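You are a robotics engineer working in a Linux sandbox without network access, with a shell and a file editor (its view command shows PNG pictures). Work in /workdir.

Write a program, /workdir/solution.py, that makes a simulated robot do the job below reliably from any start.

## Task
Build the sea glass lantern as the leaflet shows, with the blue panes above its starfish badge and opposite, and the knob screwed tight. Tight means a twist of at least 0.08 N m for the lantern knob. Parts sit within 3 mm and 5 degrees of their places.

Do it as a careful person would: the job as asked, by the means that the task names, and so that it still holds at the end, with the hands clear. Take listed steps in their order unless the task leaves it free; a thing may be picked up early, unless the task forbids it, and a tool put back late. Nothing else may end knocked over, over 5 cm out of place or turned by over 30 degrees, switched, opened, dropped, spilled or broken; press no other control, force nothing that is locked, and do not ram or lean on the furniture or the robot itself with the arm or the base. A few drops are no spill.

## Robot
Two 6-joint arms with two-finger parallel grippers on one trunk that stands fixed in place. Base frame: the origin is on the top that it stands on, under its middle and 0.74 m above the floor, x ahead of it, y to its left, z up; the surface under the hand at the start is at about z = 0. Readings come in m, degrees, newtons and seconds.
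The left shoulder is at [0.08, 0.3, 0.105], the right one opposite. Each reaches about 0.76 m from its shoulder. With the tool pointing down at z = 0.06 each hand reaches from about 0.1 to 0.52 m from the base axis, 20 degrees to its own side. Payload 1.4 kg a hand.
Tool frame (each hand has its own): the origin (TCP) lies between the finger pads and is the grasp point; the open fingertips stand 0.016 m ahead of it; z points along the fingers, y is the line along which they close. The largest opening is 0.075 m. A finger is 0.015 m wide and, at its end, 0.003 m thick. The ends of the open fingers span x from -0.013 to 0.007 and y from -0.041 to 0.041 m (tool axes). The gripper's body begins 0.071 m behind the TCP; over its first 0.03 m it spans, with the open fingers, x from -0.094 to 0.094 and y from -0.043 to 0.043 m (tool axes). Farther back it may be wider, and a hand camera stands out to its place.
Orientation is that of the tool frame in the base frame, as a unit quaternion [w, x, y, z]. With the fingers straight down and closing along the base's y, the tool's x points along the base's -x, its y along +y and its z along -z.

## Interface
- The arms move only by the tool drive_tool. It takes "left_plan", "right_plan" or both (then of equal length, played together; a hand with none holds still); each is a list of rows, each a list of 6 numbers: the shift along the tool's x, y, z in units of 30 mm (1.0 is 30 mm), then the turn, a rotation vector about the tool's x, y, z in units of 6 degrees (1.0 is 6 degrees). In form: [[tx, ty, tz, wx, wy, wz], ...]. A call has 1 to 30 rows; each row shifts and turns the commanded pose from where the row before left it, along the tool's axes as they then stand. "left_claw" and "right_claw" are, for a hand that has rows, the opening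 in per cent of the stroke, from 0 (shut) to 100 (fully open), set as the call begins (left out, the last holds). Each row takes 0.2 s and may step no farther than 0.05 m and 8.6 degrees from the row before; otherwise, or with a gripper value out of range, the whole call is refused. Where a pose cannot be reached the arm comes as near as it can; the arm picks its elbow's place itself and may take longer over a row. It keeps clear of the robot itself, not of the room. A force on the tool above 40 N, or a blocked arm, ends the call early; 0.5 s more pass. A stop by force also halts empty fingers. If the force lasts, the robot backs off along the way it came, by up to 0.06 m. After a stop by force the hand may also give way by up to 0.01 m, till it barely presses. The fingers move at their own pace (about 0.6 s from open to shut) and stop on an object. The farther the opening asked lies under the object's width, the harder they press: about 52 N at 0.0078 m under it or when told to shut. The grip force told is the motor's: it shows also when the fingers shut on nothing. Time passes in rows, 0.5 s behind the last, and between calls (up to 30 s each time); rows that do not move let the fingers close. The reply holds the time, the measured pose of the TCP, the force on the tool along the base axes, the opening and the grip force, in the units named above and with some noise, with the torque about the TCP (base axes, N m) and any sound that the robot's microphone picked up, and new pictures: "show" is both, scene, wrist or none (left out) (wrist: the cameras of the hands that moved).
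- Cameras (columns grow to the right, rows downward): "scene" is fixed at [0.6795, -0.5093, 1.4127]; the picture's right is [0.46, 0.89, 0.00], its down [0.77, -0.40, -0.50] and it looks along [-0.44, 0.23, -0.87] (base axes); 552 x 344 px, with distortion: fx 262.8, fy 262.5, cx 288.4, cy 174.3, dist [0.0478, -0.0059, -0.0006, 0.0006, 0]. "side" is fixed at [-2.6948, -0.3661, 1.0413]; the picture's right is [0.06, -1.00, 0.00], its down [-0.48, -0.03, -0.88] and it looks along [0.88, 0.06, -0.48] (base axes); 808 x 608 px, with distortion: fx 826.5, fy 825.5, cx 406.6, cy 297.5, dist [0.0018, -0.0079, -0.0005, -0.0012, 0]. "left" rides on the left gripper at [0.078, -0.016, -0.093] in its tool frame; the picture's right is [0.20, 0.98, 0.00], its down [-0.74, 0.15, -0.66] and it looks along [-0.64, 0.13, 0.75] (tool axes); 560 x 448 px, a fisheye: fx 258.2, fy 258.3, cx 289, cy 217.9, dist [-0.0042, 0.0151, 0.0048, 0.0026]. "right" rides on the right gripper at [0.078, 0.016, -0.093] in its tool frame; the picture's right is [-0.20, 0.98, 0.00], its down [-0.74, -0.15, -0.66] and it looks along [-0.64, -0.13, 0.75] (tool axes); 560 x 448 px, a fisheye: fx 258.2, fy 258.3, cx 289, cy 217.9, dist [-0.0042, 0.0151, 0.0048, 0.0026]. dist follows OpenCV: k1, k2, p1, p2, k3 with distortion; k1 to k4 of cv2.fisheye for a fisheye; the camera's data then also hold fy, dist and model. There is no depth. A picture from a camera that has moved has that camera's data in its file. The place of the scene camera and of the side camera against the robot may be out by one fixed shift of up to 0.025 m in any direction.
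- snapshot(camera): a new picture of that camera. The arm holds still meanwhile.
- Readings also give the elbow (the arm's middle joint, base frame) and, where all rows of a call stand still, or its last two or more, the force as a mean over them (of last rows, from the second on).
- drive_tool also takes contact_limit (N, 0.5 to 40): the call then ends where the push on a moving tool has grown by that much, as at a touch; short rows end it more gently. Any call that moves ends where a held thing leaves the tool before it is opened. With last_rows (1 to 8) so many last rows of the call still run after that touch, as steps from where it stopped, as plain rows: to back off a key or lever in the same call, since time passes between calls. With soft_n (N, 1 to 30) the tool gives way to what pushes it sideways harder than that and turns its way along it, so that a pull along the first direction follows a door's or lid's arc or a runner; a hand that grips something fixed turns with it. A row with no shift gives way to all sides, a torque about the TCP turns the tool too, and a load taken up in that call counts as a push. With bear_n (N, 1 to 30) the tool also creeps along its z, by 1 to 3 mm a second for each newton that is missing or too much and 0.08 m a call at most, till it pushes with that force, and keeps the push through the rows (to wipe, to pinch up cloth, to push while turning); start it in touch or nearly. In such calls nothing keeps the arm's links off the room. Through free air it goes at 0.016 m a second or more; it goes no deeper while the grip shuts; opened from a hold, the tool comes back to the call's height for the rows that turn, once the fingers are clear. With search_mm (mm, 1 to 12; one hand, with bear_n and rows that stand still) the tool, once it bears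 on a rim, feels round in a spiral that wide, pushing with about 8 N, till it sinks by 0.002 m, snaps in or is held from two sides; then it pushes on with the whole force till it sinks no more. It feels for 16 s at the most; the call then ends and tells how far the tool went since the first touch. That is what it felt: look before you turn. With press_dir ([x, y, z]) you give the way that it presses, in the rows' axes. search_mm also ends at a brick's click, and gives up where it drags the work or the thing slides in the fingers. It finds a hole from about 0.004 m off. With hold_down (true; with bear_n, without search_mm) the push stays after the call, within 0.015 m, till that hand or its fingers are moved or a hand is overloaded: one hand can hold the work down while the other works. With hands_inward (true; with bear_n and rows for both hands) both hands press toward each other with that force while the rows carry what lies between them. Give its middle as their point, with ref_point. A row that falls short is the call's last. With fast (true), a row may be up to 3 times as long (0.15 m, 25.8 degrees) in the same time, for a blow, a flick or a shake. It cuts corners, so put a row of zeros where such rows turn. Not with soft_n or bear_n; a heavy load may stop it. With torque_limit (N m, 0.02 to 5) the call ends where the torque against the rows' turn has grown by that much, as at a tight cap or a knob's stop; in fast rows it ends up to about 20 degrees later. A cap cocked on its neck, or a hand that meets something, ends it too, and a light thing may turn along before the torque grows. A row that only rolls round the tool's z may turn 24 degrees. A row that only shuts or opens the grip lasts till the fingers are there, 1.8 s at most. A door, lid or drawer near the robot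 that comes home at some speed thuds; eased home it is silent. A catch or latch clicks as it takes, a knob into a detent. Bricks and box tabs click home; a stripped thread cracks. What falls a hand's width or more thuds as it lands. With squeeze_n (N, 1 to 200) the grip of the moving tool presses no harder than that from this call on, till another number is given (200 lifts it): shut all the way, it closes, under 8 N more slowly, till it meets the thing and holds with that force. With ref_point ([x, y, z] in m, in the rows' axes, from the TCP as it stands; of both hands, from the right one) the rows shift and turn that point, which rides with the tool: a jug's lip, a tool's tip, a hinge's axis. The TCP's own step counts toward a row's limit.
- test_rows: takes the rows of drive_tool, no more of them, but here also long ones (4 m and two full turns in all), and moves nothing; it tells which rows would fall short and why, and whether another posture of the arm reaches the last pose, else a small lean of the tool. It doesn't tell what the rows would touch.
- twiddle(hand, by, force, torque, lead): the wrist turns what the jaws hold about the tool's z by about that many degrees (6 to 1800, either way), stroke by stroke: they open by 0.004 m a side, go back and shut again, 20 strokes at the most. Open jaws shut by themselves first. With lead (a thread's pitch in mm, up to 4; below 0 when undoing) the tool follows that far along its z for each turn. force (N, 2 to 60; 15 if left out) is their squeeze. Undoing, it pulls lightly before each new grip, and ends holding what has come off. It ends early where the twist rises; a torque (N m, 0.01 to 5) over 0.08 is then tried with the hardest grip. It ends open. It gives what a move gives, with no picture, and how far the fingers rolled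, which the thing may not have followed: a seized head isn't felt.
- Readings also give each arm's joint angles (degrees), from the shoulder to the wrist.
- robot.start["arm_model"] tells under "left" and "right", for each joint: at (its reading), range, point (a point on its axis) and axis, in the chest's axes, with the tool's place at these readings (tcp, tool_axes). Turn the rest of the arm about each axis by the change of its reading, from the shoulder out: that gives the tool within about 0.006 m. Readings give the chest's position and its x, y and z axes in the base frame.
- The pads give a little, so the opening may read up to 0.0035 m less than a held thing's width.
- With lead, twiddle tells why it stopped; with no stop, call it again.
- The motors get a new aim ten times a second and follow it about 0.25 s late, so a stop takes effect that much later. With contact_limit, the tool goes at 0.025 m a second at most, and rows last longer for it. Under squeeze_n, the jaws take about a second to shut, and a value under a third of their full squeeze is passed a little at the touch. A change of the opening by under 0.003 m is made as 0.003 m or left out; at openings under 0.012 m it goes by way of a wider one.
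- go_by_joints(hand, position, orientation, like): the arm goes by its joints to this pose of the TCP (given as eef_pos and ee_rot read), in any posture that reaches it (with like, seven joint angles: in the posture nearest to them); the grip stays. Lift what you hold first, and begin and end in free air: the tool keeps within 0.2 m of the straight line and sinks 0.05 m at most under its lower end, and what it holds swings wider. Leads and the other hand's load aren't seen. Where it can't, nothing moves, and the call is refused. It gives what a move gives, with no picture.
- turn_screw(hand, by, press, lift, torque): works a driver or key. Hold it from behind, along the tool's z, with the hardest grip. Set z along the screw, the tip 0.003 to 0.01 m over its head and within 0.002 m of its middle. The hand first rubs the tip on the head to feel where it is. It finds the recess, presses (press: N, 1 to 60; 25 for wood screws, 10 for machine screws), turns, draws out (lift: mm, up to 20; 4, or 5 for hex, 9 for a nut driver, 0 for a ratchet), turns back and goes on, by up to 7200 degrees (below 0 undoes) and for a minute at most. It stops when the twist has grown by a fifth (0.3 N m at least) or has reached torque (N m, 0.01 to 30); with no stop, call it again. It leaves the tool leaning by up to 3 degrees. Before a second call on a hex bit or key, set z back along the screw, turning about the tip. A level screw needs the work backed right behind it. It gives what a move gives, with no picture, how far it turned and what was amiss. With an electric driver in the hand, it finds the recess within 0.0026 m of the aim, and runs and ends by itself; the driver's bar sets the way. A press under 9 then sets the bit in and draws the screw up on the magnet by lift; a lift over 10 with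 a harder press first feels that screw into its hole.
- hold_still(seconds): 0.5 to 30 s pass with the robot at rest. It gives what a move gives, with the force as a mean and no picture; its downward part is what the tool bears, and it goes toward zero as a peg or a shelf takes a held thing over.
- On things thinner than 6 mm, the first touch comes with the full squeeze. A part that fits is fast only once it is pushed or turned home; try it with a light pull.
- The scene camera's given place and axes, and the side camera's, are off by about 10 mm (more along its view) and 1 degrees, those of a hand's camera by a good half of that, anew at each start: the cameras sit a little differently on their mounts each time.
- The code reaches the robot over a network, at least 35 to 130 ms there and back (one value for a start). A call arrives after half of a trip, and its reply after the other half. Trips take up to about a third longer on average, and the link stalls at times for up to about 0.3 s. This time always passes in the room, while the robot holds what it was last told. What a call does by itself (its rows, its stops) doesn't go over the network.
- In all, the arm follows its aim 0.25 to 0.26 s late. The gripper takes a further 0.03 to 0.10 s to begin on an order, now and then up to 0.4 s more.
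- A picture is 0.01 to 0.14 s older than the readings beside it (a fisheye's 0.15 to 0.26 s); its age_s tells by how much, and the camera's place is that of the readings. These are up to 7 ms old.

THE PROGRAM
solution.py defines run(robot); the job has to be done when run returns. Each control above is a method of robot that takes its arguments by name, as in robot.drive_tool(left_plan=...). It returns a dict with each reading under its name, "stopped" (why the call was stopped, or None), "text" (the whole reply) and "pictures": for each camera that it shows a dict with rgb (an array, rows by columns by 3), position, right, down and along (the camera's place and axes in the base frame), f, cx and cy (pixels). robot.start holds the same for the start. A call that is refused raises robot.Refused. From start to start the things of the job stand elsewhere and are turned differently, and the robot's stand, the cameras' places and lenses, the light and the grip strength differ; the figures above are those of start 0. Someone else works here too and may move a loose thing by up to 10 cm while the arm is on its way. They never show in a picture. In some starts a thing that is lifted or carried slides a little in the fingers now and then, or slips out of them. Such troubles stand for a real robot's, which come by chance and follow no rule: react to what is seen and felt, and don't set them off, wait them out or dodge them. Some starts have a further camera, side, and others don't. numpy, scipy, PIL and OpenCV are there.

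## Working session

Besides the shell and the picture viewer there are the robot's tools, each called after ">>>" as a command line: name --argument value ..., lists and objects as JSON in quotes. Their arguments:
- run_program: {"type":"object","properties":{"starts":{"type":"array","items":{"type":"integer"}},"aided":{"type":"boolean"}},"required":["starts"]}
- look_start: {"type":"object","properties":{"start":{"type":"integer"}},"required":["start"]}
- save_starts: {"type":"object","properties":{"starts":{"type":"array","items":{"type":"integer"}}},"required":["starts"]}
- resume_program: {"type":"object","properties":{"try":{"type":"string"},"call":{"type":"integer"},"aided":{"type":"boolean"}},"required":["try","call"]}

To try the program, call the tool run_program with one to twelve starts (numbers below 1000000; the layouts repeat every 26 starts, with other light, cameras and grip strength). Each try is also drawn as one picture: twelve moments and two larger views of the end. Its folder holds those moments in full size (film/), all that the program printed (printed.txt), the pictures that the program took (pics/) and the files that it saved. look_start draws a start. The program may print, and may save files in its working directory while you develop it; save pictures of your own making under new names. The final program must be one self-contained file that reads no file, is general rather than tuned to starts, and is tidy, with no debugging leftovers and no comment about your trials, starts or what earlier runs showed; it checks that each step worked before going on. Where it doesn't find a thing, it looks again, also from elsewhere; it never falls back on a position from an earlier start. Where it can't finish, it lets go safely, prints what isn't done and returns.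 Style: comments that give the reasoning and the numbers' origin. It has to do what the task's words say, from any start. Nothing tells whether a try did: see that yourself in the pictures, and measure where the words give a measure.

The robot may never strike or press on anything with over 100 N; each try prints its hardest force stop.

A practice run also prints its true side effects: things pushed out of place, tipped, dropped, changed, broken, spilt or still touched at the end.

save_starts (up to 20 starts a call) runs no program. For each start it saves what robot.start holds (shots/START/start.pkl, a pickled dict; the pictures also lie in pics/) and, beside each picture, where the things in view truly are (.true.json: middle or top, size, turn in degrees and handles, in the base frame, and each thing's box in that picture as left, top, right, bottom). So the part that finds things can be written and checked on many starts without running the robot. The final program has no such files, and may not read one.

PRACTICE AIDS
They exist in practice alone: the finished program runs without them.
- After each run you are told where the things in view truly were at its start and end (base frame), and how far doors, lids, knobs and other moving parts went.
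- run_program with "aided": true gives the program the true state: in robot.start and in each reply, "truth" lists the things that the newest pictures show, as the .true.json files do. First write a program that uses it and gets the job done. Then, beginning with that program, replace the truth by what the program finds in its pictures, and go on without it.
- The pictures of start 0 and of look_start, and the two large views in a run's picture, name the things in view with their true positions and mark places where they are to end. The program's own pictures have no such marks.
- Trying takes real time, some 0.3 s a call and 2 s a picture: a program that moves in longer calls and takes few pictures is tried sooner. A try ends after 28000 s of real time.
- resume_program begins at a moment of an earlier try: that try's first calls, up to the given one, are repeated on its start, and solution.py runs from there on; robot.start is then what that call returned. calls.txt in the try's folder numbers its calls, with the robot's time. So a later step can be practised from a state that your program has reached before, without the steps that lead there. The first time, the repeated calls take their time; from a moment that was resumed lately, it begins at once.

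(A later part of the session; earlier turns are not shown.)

>>> run_program --starts '[1059,1050]'

```text
start 1059: the program ran to its end; ended at 1390 s after 569 calls; force stops 0; side effects: none; picture: runs/036_start1059/film.png
truly, at the start (base frame, m): lantern post middle [0.587, -0.454, 0.069], turned -45.0 degrees; lantern post middle [0.626, -0.414, 0.069], turned -45.0 degrees; lantern post middle [0.666, -0.375, 0.069], turned -45.0 degrees; lantern post middle [0.706, -0.335, 0.069], turned -45.0 degrees; blue mosaic pane middle [0.253, 0.117, 0.055], turned -45.0 degrees; green mosaic pane middle [0.134, -0.001, 0.055], turned -45.0 degrees; green mosaic pane middle [0.214, 0.078, 0.055], turned -45.0 degrees; blue mosaic pane middle [0.174, 0.038, 0.055], turned -45.0 degrees; brass candle holder middle [0.261, -0.094, 0.019], turned -131.0 degrees; battery candle middle [0.185, -0.172, 0.019], turned -43.0 degrees; lantern top frame middle [0.329, 0.013, 0.013], turned 133.0 degrees; lantern roof middle [0.516, -0.307, 0.039], turned 136.0 degrees; lantern knob middle [0.394, -0.408, 0.016], turned -12.0 degrees; lantern base middle [0.398, -0.175, 0.019], turned -45.0 degrees; lantern post board middle [0.578, -0.327, 0.012], turned -45.0 degrees; lantern pane board middle [0.246, 0.006, 0.011], turned -45.0 degrees
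truly, at the end (base frame, m): lantern post middle [0.33, -0.174, 0.075], turned 45.0 degrees; lantern post middle [0.398, -0.242, 0.075], turned 45.0 degrees; lantern post middle [0.398, -0.107, 0.075], turned 45.0 degrees; lantern post middle [0.466, -0.175, 0.075], turned 45.0 degrees; blue mosaic pane middle [0.364, -0.208, 0.079], turned 134.0 degrees; green mosaic pane middle [0.432, -0.209, 0.079], turned -136.0 degrees; green mosaic pane middle [0.365, -0.14, 0.079], turned -136.0 degrees; blue mosaic pane middle [0.433, -0.141, 0.079], turned 134.0 degrees; battery candle middle [0.399, -0.176, 0.065], turned -153.0 degrees; lantern top frame middle [0.398, -0.175, 0.132], turned -46.0 degrees; lantern roof middle [0.398, -0.175, 0.159], turned 133.0 degrees; lantern knob middle [0.398, -0.175, 0.197], turned -89.0 degrees; lantern base middle [0.398, -0.175, 0.019], turned -45.0 degrees; lantern pane board middle [0.246, 0.006, 0.011], turned -45.0 degrees; lantern leaflet middle [0.65, -0.028, 0.133], turned -46.0 degrees; lantern post board middle [0.579, -0.327, 0.012], turned -45.0 degrees

start 1050: the program ran to its end; ended at 1103 s after 494 calls; force stops 0; side effects: none; picture: runs/036_start1050/film.png
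truly, at the start (base frame, m): lantern post middle [0.587, -0.454, 0.069], turned -45.0 degrees; lantern post middle [0.626, -0.414, 0.069], turned -45.0 degrees; lantern post middle [0.666, -0.375, 0.069], turned -45.0 degrees; lantern post middle [0.706, -0.335, 0.069], turned -45.0 degrees; blue mosaic pane middle [0.253, 0.117, 0.055], turned -45.0 degrees; green mosaic pane middle [0.134, -0.001, 0.055], turned -45.0 degrees; green mosaic pane middle [0.214, 0.078, 0.055], turned -45.0 degrees; blue mosaic pane middle [0.174, 0.038, 0.055], turned -45.0 degrees; brass candle holder middle [0.209, -0.063, 0.019], turned -45.0 degrees; battery candle middle [0.26, -0.115, 0.037], turned -45.0 degrees; lantern top frame middle [0.303, -0.006, 0.013], turned 132.0 degrees; lantern roof middle [0.576, -0.265, 0.039], turned -45.0 degrees; lantern knob middle [0.407, -0.398, 0.016], turned -76.0 degrees; lantern base middle [0.398, -0.175, 0.019], turned -45.0 degrees; lantern post board middle [0.578, -0.327, 0.012], turned -45.0 degrees; lantern pane board middle [0.246, 0.006, 0.011], turned -45.0 degrees
truly, at the end (base frame, m): lantern post middle [0.357, -0.147, 0.067], turned 43.0 degrees; lantern post middle [0.393, -0.245, 0.075], turned 43.0 degrees; lantern post middle [0.398, -0.108, 0.075], turned 43.0 degrees; lantern post middle [0.463, -0.178, 0.075], turned 43.0 degrees; blue mosaic pane middle [0.287, -0.27, 0.002], turned 122.0 degrees; green mosaic pane middle [0.135, -0.001, 0.055], turned -45.0 degrees; green mosaic pane middle [0.214, 0.078, 0.055], turned -45.0 degrees; blue mosaic pane middle [0.431, -0.143, 0.079], turned 133.0 degrees; brass candle holder middle [0.395, -0.177, 0.043], turned -1.0 degrees; battery candle middle [0.395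, -0.178, 0.065], turned -124.0 degrees; lantern top frame middle [0.304, -0.006, 0.013], turned 132.0 degrees; lantern roof middle [0.576, -0.266, 0.039], turned -45.0 degrees; lantern knob middle [0.407, -0.398, 0.016], turned -76.0 degrees; lantern base middle [0.394, -0.177, 0.019], turned -47.0 degrees; lantern pane board middle [0.246, 0.006, 0.011], turned -45.0 degrees; lantern post board middle [0.578, -0.328, 0.012], turned -45.0 degrees
Stopped: blue pane: the hand finds no way to take the blue pane to its place. Not done: fit 1 x blue pane, fit 2 x green pane, fit 1 x top frame, fit 1 x roof, fit 1 x knob, tighten the knob
```

```bash
cd /workdir; grep -n "TROUBLE\|=====\|refind\|choose\|TRIAL\|GAVE" runs/036_start1059/log.txt | grep -v "TRIAL \[0. 0.\]" | cut -c1-140 | head -70
```

```text
73:===== candle holder
96:refind candle holder moved 2.4 tilt 6 at [0.268, -0.098, 0.019]
97:choose candle holder cost 3.4 tilt 0 height 28 x -0 goal 1 [ 0.   -0.    1.    0.4  -0.18  0.03]
103:TROUBLE the candle holder is not where it was
162:refind candle holder moved 67.5 tilt 0 at [0.208, -0.063, 0.021]
163:choose candle holder cost 4.7 tilt -10 height 30 x 1 goal 1 [ 0.    0.    1.    0.4  -0.18  0.03]
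198:===== candle
221:refind candle moved 0.9 tilt 89 at [0.191, -0.174, 0.019]
223:choose candle cost 32.6 tilt -105 height 23 x 10 goal 11 [-0.87  0.5   0.    0.33 -0.35  0.02]
277:refind candle moved 17.3 tilt 90 at [0.325, -0.337, 0.019]
280:choose candle cost 6.5 tilt -50 height 43 x 5 goal 1 [ 0.01  0.01  1.    0.4  -0.18  0.04]
318:choose post cost 9.4 tilt 70 height 98 x -6 goal 1 [ 0.   -0.    1.    0.47 -0.18  0.01]
319:===== post
320:choose post cost 9.4 tilt 70 height 98 x -6 goal 1 [ 0.   -0.    1.    0.47 -0.18  0.01]
358:choose post cost 6.5 tilt 56 height 71 x -5 goal 1 [ 0.   -0.    1.    0.4  -0.11  0.01]
359:===== post
360:choose post cost 6.5 tilt 56 height 71 x -5 goal 1 [ 0.   -0.    1.    0.4  -0.11  0.01]
412:choose post cost 7.0 tilt 46 height 82 x -4 goal 1 [ 0.   -0.    1.    0.4  -0.24  0.01]
413:===== post
414:choose post cost 7.0 tilt 46 height 82 x -4 goal 1 [ 0.   -0.    1.    0.4  -0.24  0.01]
454:===== post
455:choose post cost 5.5 tilt 38 height 73 x -4 goal 1 [ 0.    0.    1.    0.34 -0.18  0.01]
492:choose blue pane cost 9.3 tilt 60 height 79 x -5 goal 1 [ 0.    0.    1.    0.44 -0.14  0.03]
493:===== blue pane
494:choose blue pane cost 9.3 tilt 60 height 79 x -5 goal 1 [ 0.    0.    1.    0.44 -0.14  0.03]
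561:===== blue pane
562:choose blue pane cost 5.7 tilt 60 height 84 x -5 goal 1 [ 0.    0.    1.    0.37 -0.21  0.03]
613:choose green pane cost 1.3 tilt 30 height 87 x -3 goal 1 [ 0.    0.    1.    0.44 -0.21  0.03]
614:===== green pane
615:choose green pane cost 1.3 tilt 30 height 87 x -3 goal 1 [ 0.    0.    1.    0.44 -0.21  0.03]
663:===== green pane
664:choose green pane cost 1.1 tilt 25 height 87 x -3 goal 1 [ 0.    0.    1.    0.37 -0.14  0.03]
719:===== top frame
720:choose top frame cost 4.1 tilt -25 height 21 x 3 goal 1 [ 0.    0.    1.    0.4  -0.18  0.13]
761:===== roof
762:choose roof cost 1.6 tilt 20 height 53 x -2 goal 1 [ 0.    0.    1.    0.4  -0.18  0.13]
817:===== knob
840:refind knob moved 2.6 tilt 145 at [0.399, -0.412, 0.016]
841:choose knob cost 43.5 tilt 120 height 12 x -8 goal 3 [ 0.   -1.   -0.03  0.33 -0.37  0.01]
898:refind knob moved 2.0 tilt 71 at [0.331, -0.385, 0.014]
899:choose knob cost 3.1 tilt 45 height 25 x -4 goal 1 [ 0.   -0.    1.    0.4  -0.18  0.19]
903:TROUBLE no room for the fingers at the knob
920:refind base moved 3.3 tilt 2 at [0.404, -0.176, 0.093]
943:refind knob moved 1.7 tilt 73 at [0.331, -0.386, 0.015]
944:choose knob cost 2.7 tilt 45 height 25 x -4 goal 1 [ 0.   -0.    1.    0.4  -0.18  0.19]
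948:TROUBLE no room for the fingers at the knob
965:refind base moved 1.1 tilt 1 at [0.404, -0.177, 0.095]
989:refind knob moved 2.0 tilt 73 at [0.332, -0.386, 0.016]
990:choose knob cost 3.8 tilt 45 height 25 x -4 goal 1 [ 0.    0.    1.    0.4  -0.18  0.19]
994:TROUBLE no room for the fingers at the knob
1011:refind base moved 0.4 tilt 0 at [0.404, -0.18, 0.095]
1034:refind knob moved 2.2 tilt 72 at [0.33, -0.387, 0.016]
1035:choose knob cost 4.6 tilt 55 height 24 x -5 goal 1 [ 0.    0.    1.    0.4  -0.18  0.19]
1087:TRIAL [1.5 0. ]
```

```bash
cd /workdir && grep -n "TROUBLE\|=====\|refind\|choose\|TRIAL\|GAVE\|in hand" runs/036_start1050/log.txt | cut -c1-140 | head -90
```

```text
74:===== candle holder
98:refind candle holder moved 11.7 tilt 1 at [0.194, -0.055, 0.021]
99:choose candle holder cost 3.9 tilt -10 height 30 x 1 goal 1 [ 0.   -0.    1.    0.39 -0.17  0.03]
111:in hand [ 2.06  0.09 -1.04  0.34  0.33 -1.35] opening 0.049
116:TRIAL [0. 0.]
132:TRIAL [0. 0.]
146:TRIAL [1.5 0. ]
162:TRIAL [-1.5  0. ]
178:TRIAL [0.  1.5]
194:TRIAL [ 0.  -1.5]
209:TROUBLE the candle holder does not go in
220:TRIAL [0. 0.]
230:TRIAL [0. 0.]
249:TRIAL [1.5 0. ]
269:===== candle
291:refind candle moved 7.4 tilt 1 at [0.25, -0.109, 0.043]
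292:choose candle cost 2.8 tilt 0 height 39 x -0 goal 1 [ 0.02  0.    1.    0.39 -0.17  0.04]
303:in hand [ 1.04 -2.54  2.27 -3.89 -0.4   6.76] opening 0.0369
308:TRIAL [0. 0.]
332:choose post cost 9.1 tilt 68 height 98 x -6 goal 1 [ 0.   -0.    1.    0.46 -0.17  0.01]
333:===== post
334:choose post cost 9.1 tilt 68 height 98 x -6 goal 1 [ 0.   -0.    1.    0.46 -0.17  0.01]
340:TROUBLE the post is not where it was
379:refind post moved 0.9 tilt 0 at [0.701, -0.332, 0.069]
380:choose post cost 9.4 tilt 64 height 89 x -5 goal 1 [ 0.   -0.    1.    0.46 -0.17  0.01]
392:in hand [ 5.06 -0.12  9.28 -0.02 -3.97 -0.15] opening 0.0173
397:TRIAL [0. 0.]
417:TRIAL [0. 0.]
433:TRIAL [1.25 0.  ]
443:TRIAL [-1.25  0.  ]
457:TRIAL [0.   1.25]
473:TRIAL [ 0.   -1.25]
491:choose post cost 9.8 tilt 56 height 111 x -5 goal 1 [ 0.   -0.    1.    0.39 -0.11  0.01]
492:===== post
493:choose post cost 9.8 tilt 56 height 111 x -5 goal 1 [ 0.   -0.    1.    0.39 -0.11  0.01]
505:in hand [ 0.49  0.12  2.81  0.13 -2.57 -0.13] opening 0.0173
510:TRIAL [0. 0.]
525:TRIAL [0. 0.]
537:TRIAL [1.25 0.  ]
561:choose post cost 6.0 tilt 46 height 72 x -4 goal 1 [ 0.   -0.    1.    0.39 -0.24  0.01]
562:===== post
563:choose post cost 6.0 tilt 46 height 72 x -4 goal 1 [ 0.   -0.    1.    0.39 -0.24  0.01]
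574:in hand [-0.53 -0.12  4.72  0.   -2.72 -0.04] opening 0.0173
579:TRIAL [0. 0.]
598:TRIAL [0. 0.]
614:TRIAL [1.25 0.  ]
633:TRIAL [-1.25  0.  ]
655:===== post
656:choose post cost 5.4 tilt 36 height 73 x -4 goal 1 [ 0.   -0.    1.    0.32 -0.17  0.01]
667:in hand [ 3.01 -0.22 -1.63 -0.16 -5.15  0.12] opening 0.0173
672:TRIAL [0. 0.]
696:choose blue pane cost 9.9 tilt 55 height 65 x -5 goal 1 [ 0.   -0.    1.    0.42 -0.14  0.03]
697:===== blue pane
698:choose blue pane cost 9.9 tilt 55 height 65 x -5 goal 1 [ 0.   -0.    1.    0.42 -0.14  0.03]
702:TROUBLE the blue pane is not where it was
741:refind blue pane moved 4.0 tilt 3 at [0.17, 0.042, 0.058]
742:choose blue pane cost 10.1 tilt 55 height 75 x -5 goal 1 [ 0.   -0.    1.    0.42 -0.14  0.03]
753:in hand [-2.53 -0.34 -1.09 -0.16  1.46  0.27] opening 0.0034
759:TRIAL [0. 0.]
793:===== blue pane
794:choose blue pane cost 3.6 tilt 35 height 72 x -3 goal 1 [ 0.   -0.    1.    0.35 -0.21  0.03]
805:in hand [ 0.84  0.03  1.86  0.14 -0.01  0.23] opening 0.0034
811:TRIAL [0. 0.]
832:TRIAL [0. 0.]
857:TRIAL [1.75 0.  ]
882:TRIAL [-1.75  0.  ]
907:TRIAL [0.   1.75]
928:TRIAL [ 0.   -1.75]
954:TROUBLE the blue pane does not go in
966:TRIAL [0. 0.]
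1001:TROUBLE it does not sit in its place
1061:refind blue pane moved 129.2 tilt 93 at [0.281, -0.267, 0.0]
1062:TROUBLE the hand finds no way to take the blue pane to its place
1098:refind blue pane moved 2.7 tilt 91 at [0.281, -0.267, 0.004]
1099:TROUBLE the hand finds no way to take the blue pane to its place
1134:refind blue pane moved 1.8 tilt 90 at [0.279, -0.267, 0.003]
1135:TROUBLE the hand finds no way to take the blue pane to its place
1168:refind blue pane moved 1.4 tilt 90 at [0.278, -0.266, 0.001]
1169:TROUBLE the hand finds no way to take the blue pane to its place
1204:refind blue pane moved 1.8 tilt 91 at [0.279, -0.265, 0.0]
1205:TROUBLE the hand finds no way to take the blue pane to its place
1240:refind blue pane moved 1.7 tilt 91 at [0.278, -0.266, 0.0]
1241:TROUBLE the hand finds no way to take the blue pane to its place
1276:refind blue pane moved 1.0 tilt 92 at [0.279, -0.267, 0.003]
1277:TROUBLE the hand finds no way to take the blue pane to its place
1311:refind blue pane moved 2.9 tilt 91 at [0.279, -0.268, 0.004]
1312:TROUBLE the hand finds no way to take the blue pane to its place
1313:GAVE UP blue pane: the hand finds no way to take the blue pane to its place 
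```

```bash
cd /workdir && L=runs/036_start1050/log.txt; sed -n 1,268p $L | grep -v "^  #\|seed" | cut -c1-170 | head -120
```

```text
   L1 
   L2 
   L3 
   L4 
   L5 
   L6 
blueness [0.01 0.99 0.01 0.99]
===== candle holder
   L7  base 0.62(4.8) leafl 0.96(3.3) frame 0.59 board 0.48 pane 0.83 pane 0.37 pane 0.82(2.1) board 0.91 holde 0.96(6.0) candl 0.39(1.3)
   L8  frame 0.49(3.9) board 0.63(1.7) pane 0.74 pane 0.47(2.9) pane 0.53(3.5) pane 0.48(2.8) holde 0.96(13.2) candl 0.30(1.3)
  tint 238 0.89
  tint 238 0.89
refind candle holder moved 11.7 tilt 1 at [0.194, -0.055, 0.021]
choose candle holder cost 3.9 tilt -10 height 30 x 1 goal 1 [ 0.   -0.    1.    0.39 -0.17  0.03]
   L9  base 0.80(4.0) leafl 1.00(2.7) frame 0.94(1.3) board 0.64 pane 0.96 pane 1.00 pane 1.00 post 0.81(1.0) post 0.77 holde 0.96(5.9) candl 0.85
   L10  base 0.55 leafl 0.92(3.2) frame 0.90(1.6) board 0.68 pane 1.00 pane 1.00 post 0.83 post 0.76 holde 0.95 candl 0.77
grip miss [ 0.34 -1.27 -1.39]
   L11  base 0.56 leafl 0.97(3.2) frame 0.97 board 0.63 pane 1.00 pane 1.00 post 0.79 post 0.82 holde 0.29 candl 0.82
in hand [ 2.06  0.09 -1.04  0.34  0.33 -1.35] opening 0.049
   L12  base 0.90 leafl 0.98(1.5) roof 0.90(2.0) frame 1.00(5.1) board 0.98 board 0.95 holde 0.31(1.3) knob 0.90
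ST arrive [-0.5 -0.2 25.4] [ 3.5 -2.2  0.1] sd [0.7 1.1 0.8]
TRIAL [0. 0.]
   L13  base 0.95 leafl 0.96(1.3) roof 0.85 frame 0.94(1.1) board 0.85 board 0.90 holde 0.34(1.1) knob 0.83
ST hover [-1.4 -1.8 12.8] [ 0.9 -0.6  0.3] sd [0.7 1.1 0.8]
ST nudge 8 [2.7 2.4 7. ] [ 0.6 -0.4  0. ] sd [0.8 1.1 0.9]
ST nudge 8 [1.1 2.  8.1] [ 0.5 -0.3  0.2] sd [0.8 1.1 0.9]
ST nudge 8 [-0.9 -1.8  8.1] [ 0.2 -0.1  0.1] sd [0.8 1.1 0.9]
ST nudge 8 [0.1 0.5 9.5] [ 0.5 -0.3  0.2] sd [0.9 1.1 0.9]
ST nudge 4 [-0.9 -0.7  5.4] [-0.2  0.1  0.2] sd [0.9 1.1 0.9]
ST nudge 0 [-1.8 -0.7  4.1] [-0.6  0.7  0.1] sd [0.9 1.2 1. ]
TRIAL [0. 0.]
   L14  base 0.94 leafl 0.99(1.1) roof 0.87 frame 0.96 board 0.80 board 0.89 holde 0.30 knob 0.87
ST hover [ 1.8 -0.3 10.6] [ 0.6 -0.8 -0. ] sd [0.7 1.1 0.8]
ST nudge 8 [ 0.5 -0.8  9.2] [ 0.4 -0.7  0.2] sd [0.8 1.1 0.8]
ST nudge 8 [0.7 0.9 8.2] [ 0.4 -0.7  0.4] sd [0.8 1.1 0.8]
ST nudge 8 [0.3 0.5 8.1] [ 0.3 -0.6  0.4] sd [0.8 1.1 0.8]
ST nudge 4 [-0.8 -0.2  4.9] [-0.2 -0.2  0.4] sd [0.8 1.1 0.9]
ST nudge 0 [-1.3 -0.2  3.9] [-0.5  0.2  0.4] sd [0.8 1.1 0.9]
TRIAL [1.5 0. ]
   L15  base 0.91 leafl 1.00 roof 0.88(1.1) frame 1.00(1.3) board 0.84 board 0.79 holde 0.32(1.1) knob 0.87
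ST hover [ 1.2  1.1 11.7] [ 0.8 -0.5  0.1] sd [0.7 1.1 0.8]
ST nudge 8 [ 0.4 -0.   9.2] [ 0.3 -0.2  0.1] sd [0.8 1.1 0.8]
ST nudge 8 [3.6 0.1 7.5] [ 0.2 -0.1 -0.4] sd [0.8 1.1 0.8]
ST nudge 8 [ 0.6 -1.2  6.9] [-0.1  0.1 -0. ] sd [0.8 1.1 0.8]
ST nudge 8 [ 0.6 -1.   8.8] [ 0.2 -0.1 -0. ] sd [0.8 1.1 0.9]
ST nudge 4 [2.2 0.4 5.7] [-0.   0.  -0.1] sd [0.8 1.1 0.9]
ST nudge 0 [0.9 0.8 3.6] [-0.7  0.5  0.1] sd [0.9 1.1 0.9]
TRIAL [-1.5  0. ]
   L16  base 0.94 leafl 1.00(1.0) roof 0.85 frame 0.93(1.7) board 0.82 board 0.89 holde 0.41(2.2) knob 0.80
ST hover [-0.  -0.5 11.1] [ 0.5 -0.5 -0.2] sd [0.7 1.1 0.8]
ST nudge 8 [-1.8 -2.5  8.8] [ 0.1 -0.2 -0. ] sd [0.8 1.1 0.8]
ST nudge 8 [-0.4  2.4  9.1] [ 0.5 -0.4  0.2] sd [0.8 1.1 0.9]
ST nudge 8 [-3.1 -2.7  6.6] [-0.3  0.1  0.1] sd [0.8 1.1 0.9]
ST nudge 8 [-0.6  1.6  9.2] [ 0.3 -0.2  0.1] sd [0.9 1.1 0.9]
ST nudge 4 [-2.4 -0.9  5.2] [-0.5  0.2  0.3] sd [0.9 1.2 0.9]
ST nudge 0 [-2.8 -0.9  3.7] [-1.   0.6  0.2] sd [0.9 1.2 0.9]
TRIAL [0.  1.5]
   L17  base 0.92 leafl 1.00 roof 0.84 frame 0.91 board 0.83 board 0.95 holde 0.32(1.5) knob 0.83
ST hover [ 0.   2.8 13.8] [ 0.8 -0.4  0.1] sd [0.7 1.1 0.8]
ST nudge 8 [-1.2  0.5  9. ] [-0.3  0.3  0. ] sd [0.8 1.1 0.8]
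ST nudge 8 [-1.3  0.2  8.8] [-0.3  0.3  0.1] sd [0.8 1.1 0.8]
ST nudge 8 [-1.   0.7  7.2] [-0.4  0.4  0.1] sd [0.8 1.1 0.8]
ST nudge 8 [0.8 2.3 8.3] [-0.3  0.3 -0.1] sd [0.8 1.1 0.9]
ST nudge 4 [-0.5  0.6  4.4] [-1.   0.7  0. ] sd [0.8 1.1 0.9]
ST nudge 0 [-1.   0.6  3.4] [-1.2  1.2 -0.2] sd [0.8 1.1 0.9]
TRIAL [ 0.  -1.5]
   L18  base 0.95 leafl 0.99 roof 0.86 frame 0.91 board 0.83 board 0.88 holde 0.33(1.1) knob 0.84
ST hover [ 0.1 -0.9 11.5] [ 0.4 -0.4 -0.2] sd [0.7 1.1 0.8]
ST nudge 8 [ 0.3 -3.  10.7] [ 0.1 -0.2 -0.4] sd [0.8 1.1 0.8]
ST nudge 8 [-1.4 -2.2  8. ] [-0.3 -0.  -0.1] sd [0.8 1.1 0.8]
ST nudge 8 [ 0.3 -1.2  8.2] [-0.4  0.  -0.2] sd [0.8 1.1 0.9]
ST nudge 4 [-0.3 -2.9  4.9] [-1.   0.5 -0.3] sd [0.8 1.1 0.9]
ST nudge 0 [-1.9 -2.4  3.6] [-1.1  0.9 -0.2] sd [0.8 1.1 0.9]
TROUBLE the candle holder does not go in
   L19  base 0.97 leafl 0.88(3.2) roof 0.81 frame 1.00(2.3) board 1.00 board 0.91 post 0.88 post 0.76 post 0.44 holde 0.34(1.9) knob 0.84
   L20  base 0.91(9.2) leafl 0.53(1.4) roof 0.23(4.1) frame 0.36(1.8) board 0.62 pane 0.83(7.4) pane 0.83(1.4) pane 0.93 pane 0.89 board 0.35 post 0.88(2.7) holde 0.37 ca
   L21  base 0.94(8.6) leafl 0.98(1.2) roof 0.92 frame 1.00(3.8) board 0.99 board 0.85 holde 0.51(4.2) knob 0.85
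ST arrive [-5.6  9.2 31.2] [ 3.9 -2.   0.4] sd [0.8 1.1 0.8]
TRIAL [0. 0.]
   L22  base 0.94 leafl 0.98 roof 0.85 frame 0.98(2.0) board 1.00 board 0.90 holde 0.53(4.3) knob 0.82
ST hover [-3.2 -1.2 12.9] [ 0.7 -0.6  0.3] sd [0.7 1.1 0.8]
ST nudge 8 [-0.3  0.1  7.3] [ 0.4 -0.4 -0. ] sd [0.8 1.1 0.8]
ST nudge 4 [0.1 0.7 5.2] [-0.   0.1 -0.2] sd [0.8 1.1 0.9]
ST nudge 0 [-0.9  0.6  4.3] [-0.5  0.9 -0.4] sd [0.8 1.1 0.9]
TRIAL [0. 0.]
   L23  base 0.96 leafl 1.00 roof 0.83(1.2) frame 0.91(1.9) board 0.82 board 0.96 holde 0.83(3.3) knob 0.81
ST hover [ 3.1 -4.5  9.2] [ -1.6  -2.5 -21.2] sd [0.4 0.3 0.4]
ST nudge 8 [-0.7  1.  10.1] [ -1.1  -2.6 -20.3] sd [0.5 0.4 0.5]
ST nudge 8 [1.4 1.2 7.1] [ -1.3  -2.6 -20.5] sd [0.5 0.4 0.5]
ST nudge 8 [-0.5  0.9  7.2] [ -1.3  -2.5 -20.4] sd [0.5 0.5 0.5]
ST nudge 8 [0.5 0.6 7.7] [ -1.3  -2.6 -20.5] sd [0.5 0.5 0.5]
ST nudge 4 [ 0.2 -0.8  6. ] [ -1.6  -2.4 -20.6] sd [0.5 0.5 0.6]
ST nudge 0 [-0.5  0.7  2.1] [ -2.1  -2.3 -20.4] sd [0.6 0.5 0.6]
   L24  base 0.96 leafl 1.00(1.5) frame 0.93(2.6) board 0.82 board 0.87 post 0.98(1.6) post 0.93 holde 0.82(1.1) knob 0.70
ST down -1 [-1.5  0.9  4.7] [  1.2   0.8 -13.6] sd [0.3 0.3 0.3]
TRIAL [1.5 0. ]
   L25  base 0.94 frame 0.96 board 0.84 board 0.92 post 0.96 post 0.96 post 1.00 post 1.00 holde 0.88 knob 0.74
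ST hover [ 1.1 -0.4 12.9] [ 1.2 -0.2 -7.3] sd [0.2 0.2 0.3]
ST nudge 8 [1.  0.8 9.1] [ 0.8  0.  -7.4] sd [0.3 0.3 0.4]
ST nudge 8 [ 1.7 -0.5  7.7] [ 0.5  0.2 -7.6] sd [0.3 0.3 0.4]
ST nudge 4 [0.9 0.5 4.2] [ 0.1  0.4 -7.4] sd [0.4 0.4 0.4]
ST nudge 0 [ 1.6 -0.3  3. ] [-0.2  0.5 -7.5] sd [0.4 0.4 0.5]
   L26  base 0.93 frame 0.97 board 0.81 board 0.97 post 0.96(1.4) post 0.99 post 0.96 post 0.96 holde 0.90 knob 0.73
ST down -1 [-0.2 -0.4  3.7] [ 0.1 -0.5 -4.4] sd [0.2 0.2 0.2]
   L27  base 0.98 roof 0.84(1.1) frame 0.93(1.7) board 0.94 board 0.81 post 0.99(2.4) post 0.97 holde 0.92 knob 0.74
ST left [-0.1 -0.4  0.1] [-1.1  0.1 -0. ] sd [0.3 0.3 0.5]
CHECKPOINT 1 call 94
```

```bash
cd /workdir && L=runs/036_start1050/log.txt; sed -n 793,860p $L | cut -c1-190; cat src/f_chain.py src/e_belief.py
```

```text
===== blue pane
choose blue pane cost 3.6 tilt 35 height 72 x -3 goal 1 [ 0.   -0.    1.    0.35 -0.21  0.03]
  #311 t650 rows 0 sync=1 F [-1.  0. -0.] w 22.4/0 dq [-0.  -0.2  0.1 -0.2  0.4  0.3] 
  #312 t654 rows 14 right_c=29.3 F [-3. -3. -1.] w 22.4/0 dq [-0.  -0.4 -0.3  0.7  0.4  0.3] 
   L105  leafl 1.00 frame 1.00(3.1) board 0.49 pane 0.90 pane 0.99 pane 0.96
  #313 t656 rows 8  F [3. 4. 2.] w 22.4/0 dq [-0.   0.2 -0.2  0.5 -0.1 -0.3] 
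   L106  frame 1.00(2.1) board 0.50 pane 0.96 pane 0.96 pane 0.98
  #314 t658 rows 6  F [2. 2. 1.] w 22.4/0 dq [ 0.1  0.1 -0.4  0.4 -0.3 -0.4] 
grip miss [-0.08 -1.28 -0.34]
  #315 t660 rows 6 right_c=0 squeeze=40 F [-0. -1.  0.] w 3.4/33 dq [ 0.1  0.1 -0.   0.3 -0.2 -0.1] 
  #316 t662 rows 7  F [-1. -3. -2.] w 3.4/33 dq [-0.1 -0.2  0.7 -0.8 -0.5 -0.4] 
   L107  board 0.45 pane 0.98(1.0) pane 0.96 pane 0.96(1.0)
in hand [ 0.84  0.03  1.86  0.14 -0.01  0.23] opening 0.0034
  #317 t663 rows 0 sync=1 F [-2. -3. -2.] w 3.4/33 dq [-0.1 -0.2  0.6 -0.8 -0.4 -0.4] 
  #318 t670 rows 30  F [3. 2. 2.] w 3.4/33 dq [ 0.5  0.2 -0.2 -0.  -0.5 -0.1] 
  #319 t671 rows 1  F [2. 2. 2.] w 3.4/33 dq [ 0.4  0.2 -0.1 -0.  -0.6 -0.1] 
   L108  base 0.96 leafl 0.88 roof 0.94(4.9) pane 1.00 pane 0.96 board 0.91 post 0.42 post 0.93 post 0.88 post 0.90 holde 0.90 candl 0.90 knob 0.84
ST arrive [ -5.9   3.7 123.8] [ 6.  -1.4  0.8] sd [0.4 0.3 0.4]
TRIAL [0. 0.]
  #320 t673 rows 7  F [-2. -1. -2.] w 3.4/33 dq [ 0.1 -0.3 -0.  -0.2 -0.6  0.4] 
   L109  base 0.97 leafl 0.94 roof 0.94 pane 1.00 pane 0.96 board 0.86 post 0.28 post 0.91 post 0.89 post 0.96 holde 0.90 candl 0.84 knob 0.86
ST hover [ -0.1  -1.3 111.9] [ 3.2 -1.   0. ] sd [0.3 0.3 0.4]
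  #321 t675 rows 6  F [-1.  0.  0.] w 3.4/33 dq [-0.2 -0.3  0.2  0.  -0.2  0. ] 
ST nudge 107 [  0.3  -0.7 106.1] [ 2.2 -0.6 -0.1] sd [0.3 0.3 0.5]
  #322 t677 rows 8  F [-0. -0.  0.] w 3.4/34 dq [ 0.  -0.1  0.   0.1 -0.   0.1] 
ST nudge 97 [-0.5  0.9 96.8] [ 0.4 -0.1  0.1] sd [0.4 0.4 0.5]
  #323 t678 rows 4  F [-1. -0. -3.] w 3.4/33 dq [ 0.   0.2 -0.3  0.2 -0.1 -0.1] 
ST nudge 97 [ 0.6  0.5 97.9] [ 0.5 -0.1 -0.1] sd [0.4 0.4 0.5]
  #324 t680 rows 6  F [-1. -1. -1.] w 3.4/33 dq [-0.1 -0.3  0.   0.  -0.  -0. ] 
ST nudge 93 [ 0.2 -1.1 93.1] [-0.4  0.1 -0. ] sd [0.4 0.5 0.6]
  #325 t682 rows 6  F [-3. -3. -3.] w 3.4/34 dq [-0.   0.1 -0.1  0.1 -0.1  0.1] 
ST nudge 89 [-0.3  1.  87.8] [-1.3  0.4  0. ] sd [0.5 0.5 0.6]
  #326 t684 rows 8  F [2. 2. 1.] w 3.4/33 dq [ 0.1  0.7 -0.5  1.  -0.1  0.2] 
   L110  base 0.90 leafl 1.00 roof 0.95 pane 1.00 pane 0.93 board 0.73 post 0.24 post 0.62 post 0.93 post 0.87 holde 0.91 candl 0.80 knob 0.89
ST down 70 [ 0.3 -1.3 67.4] [-0.8  0.2  0.2] sd [0.3 0.3 0.4]
  #327 t689 rows 22  F [-0.  0. 15.] w 3.4/34 dq [ 0.1 -0.8 -0.4  0.5  2.  -1.5] 
   L111  base 0.51 roof 0.91(3.9) board 0.85 post 0.32 post 0.65 post 0.84 post 0.92 holde 0.56 candl 0.73
ST down -1 [10.2 -2.   8. ] [-0.2 -2.6  1. ] sd [0.4 0.3 0.4]
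  #328 t695 rows 23  F [-2. -2. -4.] w 3.4/34 dq [ 0.1 -0.1  0.1 -0.4  0.1 -0.6] 
TRIAL [0. 0.]
  #329 t697 rows 8  F [3. 2. 2.] w 3.4/33 dq [-0.1  0.2 -0.1  0.5 -0.9 -0.6] 
   L112  base 0.93 leafl 0.95 roof 0.94(3.1) pane 0.42 pane 1.00(9.0) board 0.84 post 0.18 post 0.96 post 0.46 post 0.86 holde 0.93 candl 0.88 knob 0.85
ST hover [-10.4   1.2 112.1] [3.3 6.4 0.1] sd [0.7 0.3 1. ]
  #330 t699 rows 9  F [-3. -1. -4.] w 3.4/33 dq [ 0.1  0.  -0.   0.1  0.  -0. ] 
ST nudge 107 [ -0.3   0.3 106.8] [ 2.4  6.6 -1.8] sd [0.7 0.4 1. ]
  #331 t702 rows 8  F [-0.  0.  1.] w 3.4/33 dq [ 0.1 -0.3  0.1  0.  -0.  -0.1] 
ST nudge 97 [ 0.  -0.8 97.9] [ 0.7  7.1 -1.9] sd [0.7 0.5 1.1]
  #332 t703 rows 4  F [-3. -2. -3.] w 3.4/33 dq [ 0.2 -0.2  0.1  0.1 -0.1  0. ] 
ST nudge 97 [-0.7  0.3 96.6] [ 0.4  7.2 -1.8] sd [0.7 0.5 1.1]
  #333 t704 rows 4  F [-2.  0. -3.] w 3.4/33 dq [ 0.1 -0.   0.2  0.1 -0.1 -0. ] 
ST nudge 97 [ 0.7 -0.3 97. ] [ 0.5  7.2 -2.1] sd [0.7 0.5 1.1]
  #334 t706 rows 4  F [-1. -1. -3.] w 3.4/33 dq [ 0.   0.1  0.   0.1 -0.1 -0. ] 
ST nudge 97 [ 0.1  0.4 97.1] [ 0.5  7.2 -1.9] sd [0.7 0.5 1.1]
  #335 t707 rows 6  F [-1. -1. -1.] w 3.4/33 dq [ 0.1 -0.2  0.2  0.1 -0.   0.1] 
ST nudge 93 [-0.5 -0.7 92.3] [-0.4  7.4 -2. ] sd [0.8 0.6 1.1]
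  #336 t709 rows 5  F [-1. -0. -1.] w 3.4/33 dq [ 0.  -0.2  0.3  0.1 -0.  -0.1] 
ST nudge 89 [ 0.3  0.2 89.1] [-1.   7.6 -2. ] sd [0.8 0.6 1.1]
  #337 t712 rows 10  F [3. 2. 1.] w 3.4/33 dq [-0.1 -0.   0.   0.5 -1.  -0.7] 
   L113  base 0.75 leafl 1.00 roof 0.96 pane 0.31 pane 1.00 board 0.98 post 0.30 post 0.70(1.1) post 0.48 post 0.83 holde 0.72 candl 0.81 knob 0.84
ST down 70 [ 0.4 -1.7 68.9] [-0.2  0.3 -0.1] sd [0.6 0.3 0.7]
  #338 t717 rows 23  F [-2. -0. 14.] w 3.4/34 dq [-0.2 -0.5 -0.6  0.6  2.1 -1.5] 
   L114  base 0.45 roof 0.90(4.3) board 0.48 post 0.25 post 0.71 post 0.85(1.6) post 0.83 holde 0.43 candl 0.66
ST down -1 [11.2 -1.4  8.1] [-0.3 -2.8  0.7] sd [0.6 0.3 0.7]
  #339 t722 rows 23  F [-2. -2. -4.] w 3.4/33 dq [-0.2 -0.3  0.6 -0.8  0.5 -0.6] 
TRIAL [1.75 0.  ]
  #340 t724 rows 8  F [2. 3. 2.] w 3.4/33 dq [-0.2  0.4 -0.5  0.6 -0.  -0.2] 
   L115  base 0.96 leafl 0.95 roof 0.92(3.1) pane 0.22 pane 0.80(9.8) board 0.87 post 0.22 post 1.00 post 0.90 holde 0.98 candl 0.91 knob 0.87
ST hover [ -7.2   1.8 113.1] [ 3.2  6.3 -0.6] sd [1.9 0.4 1.3]


# ----------------------------------------------------------------------------------------------
# The arm's chain. "Read" joint angles are the motors'; "true" ones include the arm's faults.
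# ----------------------------------------------------------------------------------------------

def reading_pose(reply, hand):
    w, x, y, z = reply[hand + "_ee_rot"]
    return pose(reply[hand + "_eef_pos"], Rotation.from_quat([x, y, z, w]).as_matrix())


class Chain:
    def __init__(self, start, hand):
        model, chest = start["arm_model"][hand], np.array(start["chest position"])
        self.hand = hand
        self.used = [k for k, (low, high) in enumerate(model["range"]) if high > low]
        self.zero, self.limits, axes, points = (np.array(model[key], float)[self.used]
                                                for key in ("at", "range", "axis", "point"))
        self.axes, self.points = unit(axes), points + chest
        self.tool = pose(model["tcp"] + chest,
                         Rotation.from_matrix(np.transpose(model["tool_axes"])).as_matrix())
        self.screws = np.zeros((6, 4, 4))
        self.screws[:, :3, :3] = np.cross(np.eye(3), self.axes[:, None])
        self.screws[:, :3, 3] = np.cross(self.points, self.axes)

    def links(self, q, mount=np.eye(4)):
        """For joint angles (..., 6): the tool's pose, and each joint's point and axis."""
        a = ((q - self.zero) * DEG)[..., None, None]
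        T = np.eye(4) + np.sin(a) * self.screws + (1 - np.cos(a)) * (self.screws @ self.screws)
        T[..., 0, :, :] = mount @ T[..., 0, :, :]
        for k in range(1, 6):
            T[..., k, :, :] = T[..., k - 1, :, :] @ T[..., k, :, :]
        points = (T[..., :3, :3] @ self.points[..., None])[..., 0] + T[..., :3, 3]
        return T[..., 5, :, :] @ self.tool, points, (T[..., :3, :3] @ self.axes[..., None])[..., 0]

    def jacobian(self, q, mount=np.eye(4)):
        """The tool's pose, and its shift and turn along the table's axes per degree."""
        T, points, axes = self.links(q, mount)
        J = np.concatenate([np.cross(axes, T[..., None, :3, 3] - points), axes], -1)
        return T, np.swapaxes(J, -1, -2) * DEG

    def solve(self, targets, q, mount=np.eye(4), limits=None):
        """Joint angles for a stack of poses, from a first guess, and which poses were reached."""
        low, high = (self.limits if limits is None else limits).T
        q = np.broadcast_to(q, (len(targets), 6)).copy()
        scale = np.array([1, 1, 1, 0.2, 0.2, 0.2])      # a turn counts by the hand's length
        active = np.arange(len(q))
        for _ in range(25):
            T, J = self.jacobian(q[active], mount)
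            turn = targets[active, :3, :3] @ np.swapaxes(T[:, :3, :3], 1, 2)
            miss = np.c_[targets[active, :3, 3] - T[:, :3, 3], rotvec(turn)] * scale
            far = np.abs(miss).max(1) > 0.02 * MM
            active, miss, J = active[far], miss[far], J[far] * scale[:, None]
            if not len(active):
                break
            Jt = np.swapaxes(J, 1, 2)
            step = np.linalg.solve(Jt @ J + 1e-9 * np.eye(6), Jt @ miss[..., None])[..., 0]
            step *= 25 / np.maximum(np.abs(step).max(1, keepdims=True), 25)
            q[active] = np.clip(q[active] + step, low, high)
        return q, ~np.isin(np.arange(len(q)), active)

    def read(self, reply):
        """The joint angles, sharpened by the tool's pose, which is told with finer digits."""
        q = np.array(reply[self.hand + "_joint angles"])[self.used]
        T, J = self.jacobian(q)
        told = reading_pose(reply, self.hand)
        miss = np.r_[told[:3, 3] - T[:3, 3], rotvec(told[:3, :3] @ T[:3, :3].T)]
        W = np.linalg.inv(spread(0.1, 0.05))
        return q + np.linalg.solve(J.T @ W @ J + np.eye(6) / 0.05 ** 2, J.T @ W @ miss)


class Tool:
    """The tool's true frame. Its unknowns: the twist of the arm's mount; for each joint an offset,
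    a scale error and a sag under gravity; and a rest that changes as the joints move (play)."""
    PLAY = np.array([0.1, 0.1, 0.12, 0.15, 0.15, 0.15])     # degrees

    def __init__(self, belief, chain, q):
        self.belief, self.chain, self.q = belief, chain, q
        self.mount, self.faults = np.eye(4), np.zeros(24)
        self.foot = pose(chain.points[0])
        # Together these give the 2 to 6 degrees by which the robot's readings are said to err.
        sigma = np.r_[[1.8] * 6, [0.3] * 6, 0, 0.1, 0.12, 0.4, 0.4, 0, self.PLAY]
        self.slot = belief.add(self, block_diag(spread(3, 0.7), np.diag(sigma ** 2)))
        self.known = None

    def nudge(self, step):
        self.mount = self.mount @ self.foot @ from_twist(step[:6]) @ inv(self.foot)
        self.faults = self.faults + step[6:]
        self.known = None

    def terms(self, q):
        """What each of a joint's four faults is multiplied with: (..., 4, 6)."""
        T, points, axes = self.chain.links(q)
        # Rough masses: 1 kg at the elbow, 0.6 kg at the wrist, 1.1 kg in the hand.
        masses = [(1.0, points[..., 2, :], 2), (0.6, points[..., 3, :], 3),
                  (1.1, apply(T, (-0.044, 0, -0.12)), 6)]
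        torque = sum(9.8 * m * np.cross(axes, at[..., None, :] - points)[..., 2] * (np.arange(6) < n)
                     for m, at, n in masses)
        one = np.ones_like(torque)
        return np.stack([one, (q - self.chain.zero) * DEG, -torque, one], -2)

    def bend(self, q):
        """True minus read joint angles."""
        return (self.terms(q) * self.faults.reshape(4, 6)).sum(-2)

    def stand_at(self, q):
        """The joints now read q. The play is forgotten over some 15 degrees of travel."""
        keep = np.exp(-np.abs(q - self.q) / 15 - np.abs(q - self.q).max() / 60)
        play = slice(self.slot.stop - 6, self.slot.stop)
        P = self.belief.cov
        P[play, :] *= keep[:, None]
        P[:, play] *= keep
        P[play, play] += np.diag((1 - keep ** 2) * self.PLAY ** 2)
        self.faults[-6:] *= keep
        self.q, self.known = q, None

    def pose_at(self, q):
        return self.chain.links(q + self.bend(q), self.mount)[0]

    def pose(self):
        if self.known is None:
            self.known = self.pose_at(self.q)
        return self.known

    def gain(self):
        T, J = self.chain.jacobian(self.q + self.bend(self.q), self.mount)
        J = block_diag(T[:3, :3].T, T[:3, :3].T) @ J
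        H = np.zeros((6, len(self.belief.cov)))
        H[:, self.slot] = np.hstack([adjoint(inv(T) @ self.mount @ self.foot)]
                                    + [J * term for term in self.terms(self.q)])
        return H


# ----------------------------------------------------------------------------------------------
# What is believed: one Kalman filter over the arm's faults and the poses of all things.
# ----------------------------------------------------------------------------------------------

def spread(shift_mm, turn_deg):
    """The covariance of a twist, from standard deviations (one, or one for each axis)."""
    sigma = np.r_[np.full(3, MM) * shift_mm, np.full(3, DEG) * turn_deg]
    return np.diag(sigma ** 2)


class Belief:
    def __init__(self):
        self.cov = np.zeros((0, 0))
        self.members = []

    def add(self, member, cov):
        self.members.append(member)
        self.cov = block_diag(self.cov, cov)
        return slice(len(self.cov) - len(cov), len(self.cov))

    def relation(self, frame, thing):
        """The thing's pose in a frame (None: the table's), and how the state bears on it."""
        if frame is None:
            return thing.pose(), thing.gain()
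        T = inv(frame.pose()) @ thing.pose()
        return T, thing.gain() - adjoint(inv(T)) @ frame.gain()

    def learn(self, gain, info, pull):
        """Takes in a measurement of gain @ state, given in information form."""
        PH = self.cov @ gain.T
        K = PH @ np.linalg.inv(np.eye(len(info)) + info @ gain @ PH)
        step = K @ pull
        self.cov -= K @ info @ PH.T
        self.cov = (self.cov + self.cov.T) / 2
        for member in self.members:
            member.nudge(step[member.slot])


class Thing:
    """A pose that rides on a parent (None: the table), with a shape."""

    def __init__(self, belief, name, shape, parent=None, local=np.eye(4), cov=np.zeros((6, 6))):
        self.belief, self.name, self.shape = belief, name, shape
        self.parent, self.local = parent, local
        self.slot = belief.add(self, cov)

    def nudge(self, step):
        self.local = self.local @ from_twist(step)

    def pose(self):
        return self.local if self.parent is None else self.parent.pose() @ self.local

    def gain(self):
        if self.parent is None:
            H = np.zeros((6, len(self.belief.cov)))
        else:
            H = adjoint(inv(self.local)) @ self.parent.gain()
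        H[:, self.slot] += np.eye(6)
        return H

    def put(self, parent, local, cov):
        """Forgets where the thing was."""
        self.parent, self.local = parent, local
        self.belief.cov[self.slot, :] = self.belief.cov[:, self.slot] = 0
        self.loosen(cov)

    def loosen(self, cov):
        self.belief.cov[self.slot, self.slot] += cov

    def turn(self, T):
        """Takes other axes for a thing that looks the same in them."""
        self.local, A, P = self.local @ T, adjoint(inv(T)), self.belief.cov
        P[self.slot, :] = A @ P[self.slot, :]
        P[:, self.slot] = P[:, self.slot] @ A.T

    def hand_over(self, parent):
        """Lets the thing ride on another parent from now on."""
        self.local, H = self.belief.relation(parent, self)
        self.parent = parent
        P = self.belief.cov
        P[self.slot, :] = H @ P
        P[:, self.slot] = P @ H.T

    def confine(self, frame, local, cov):
        """Learns that the thing lies at `local` in a frame, within cov."""
        T, H = self.belief.relation(frame, self)
        info = np.linalg.inv(cov)
        self.belief.learn(H, info, info @ to_twist(inv(T) @ local))
```

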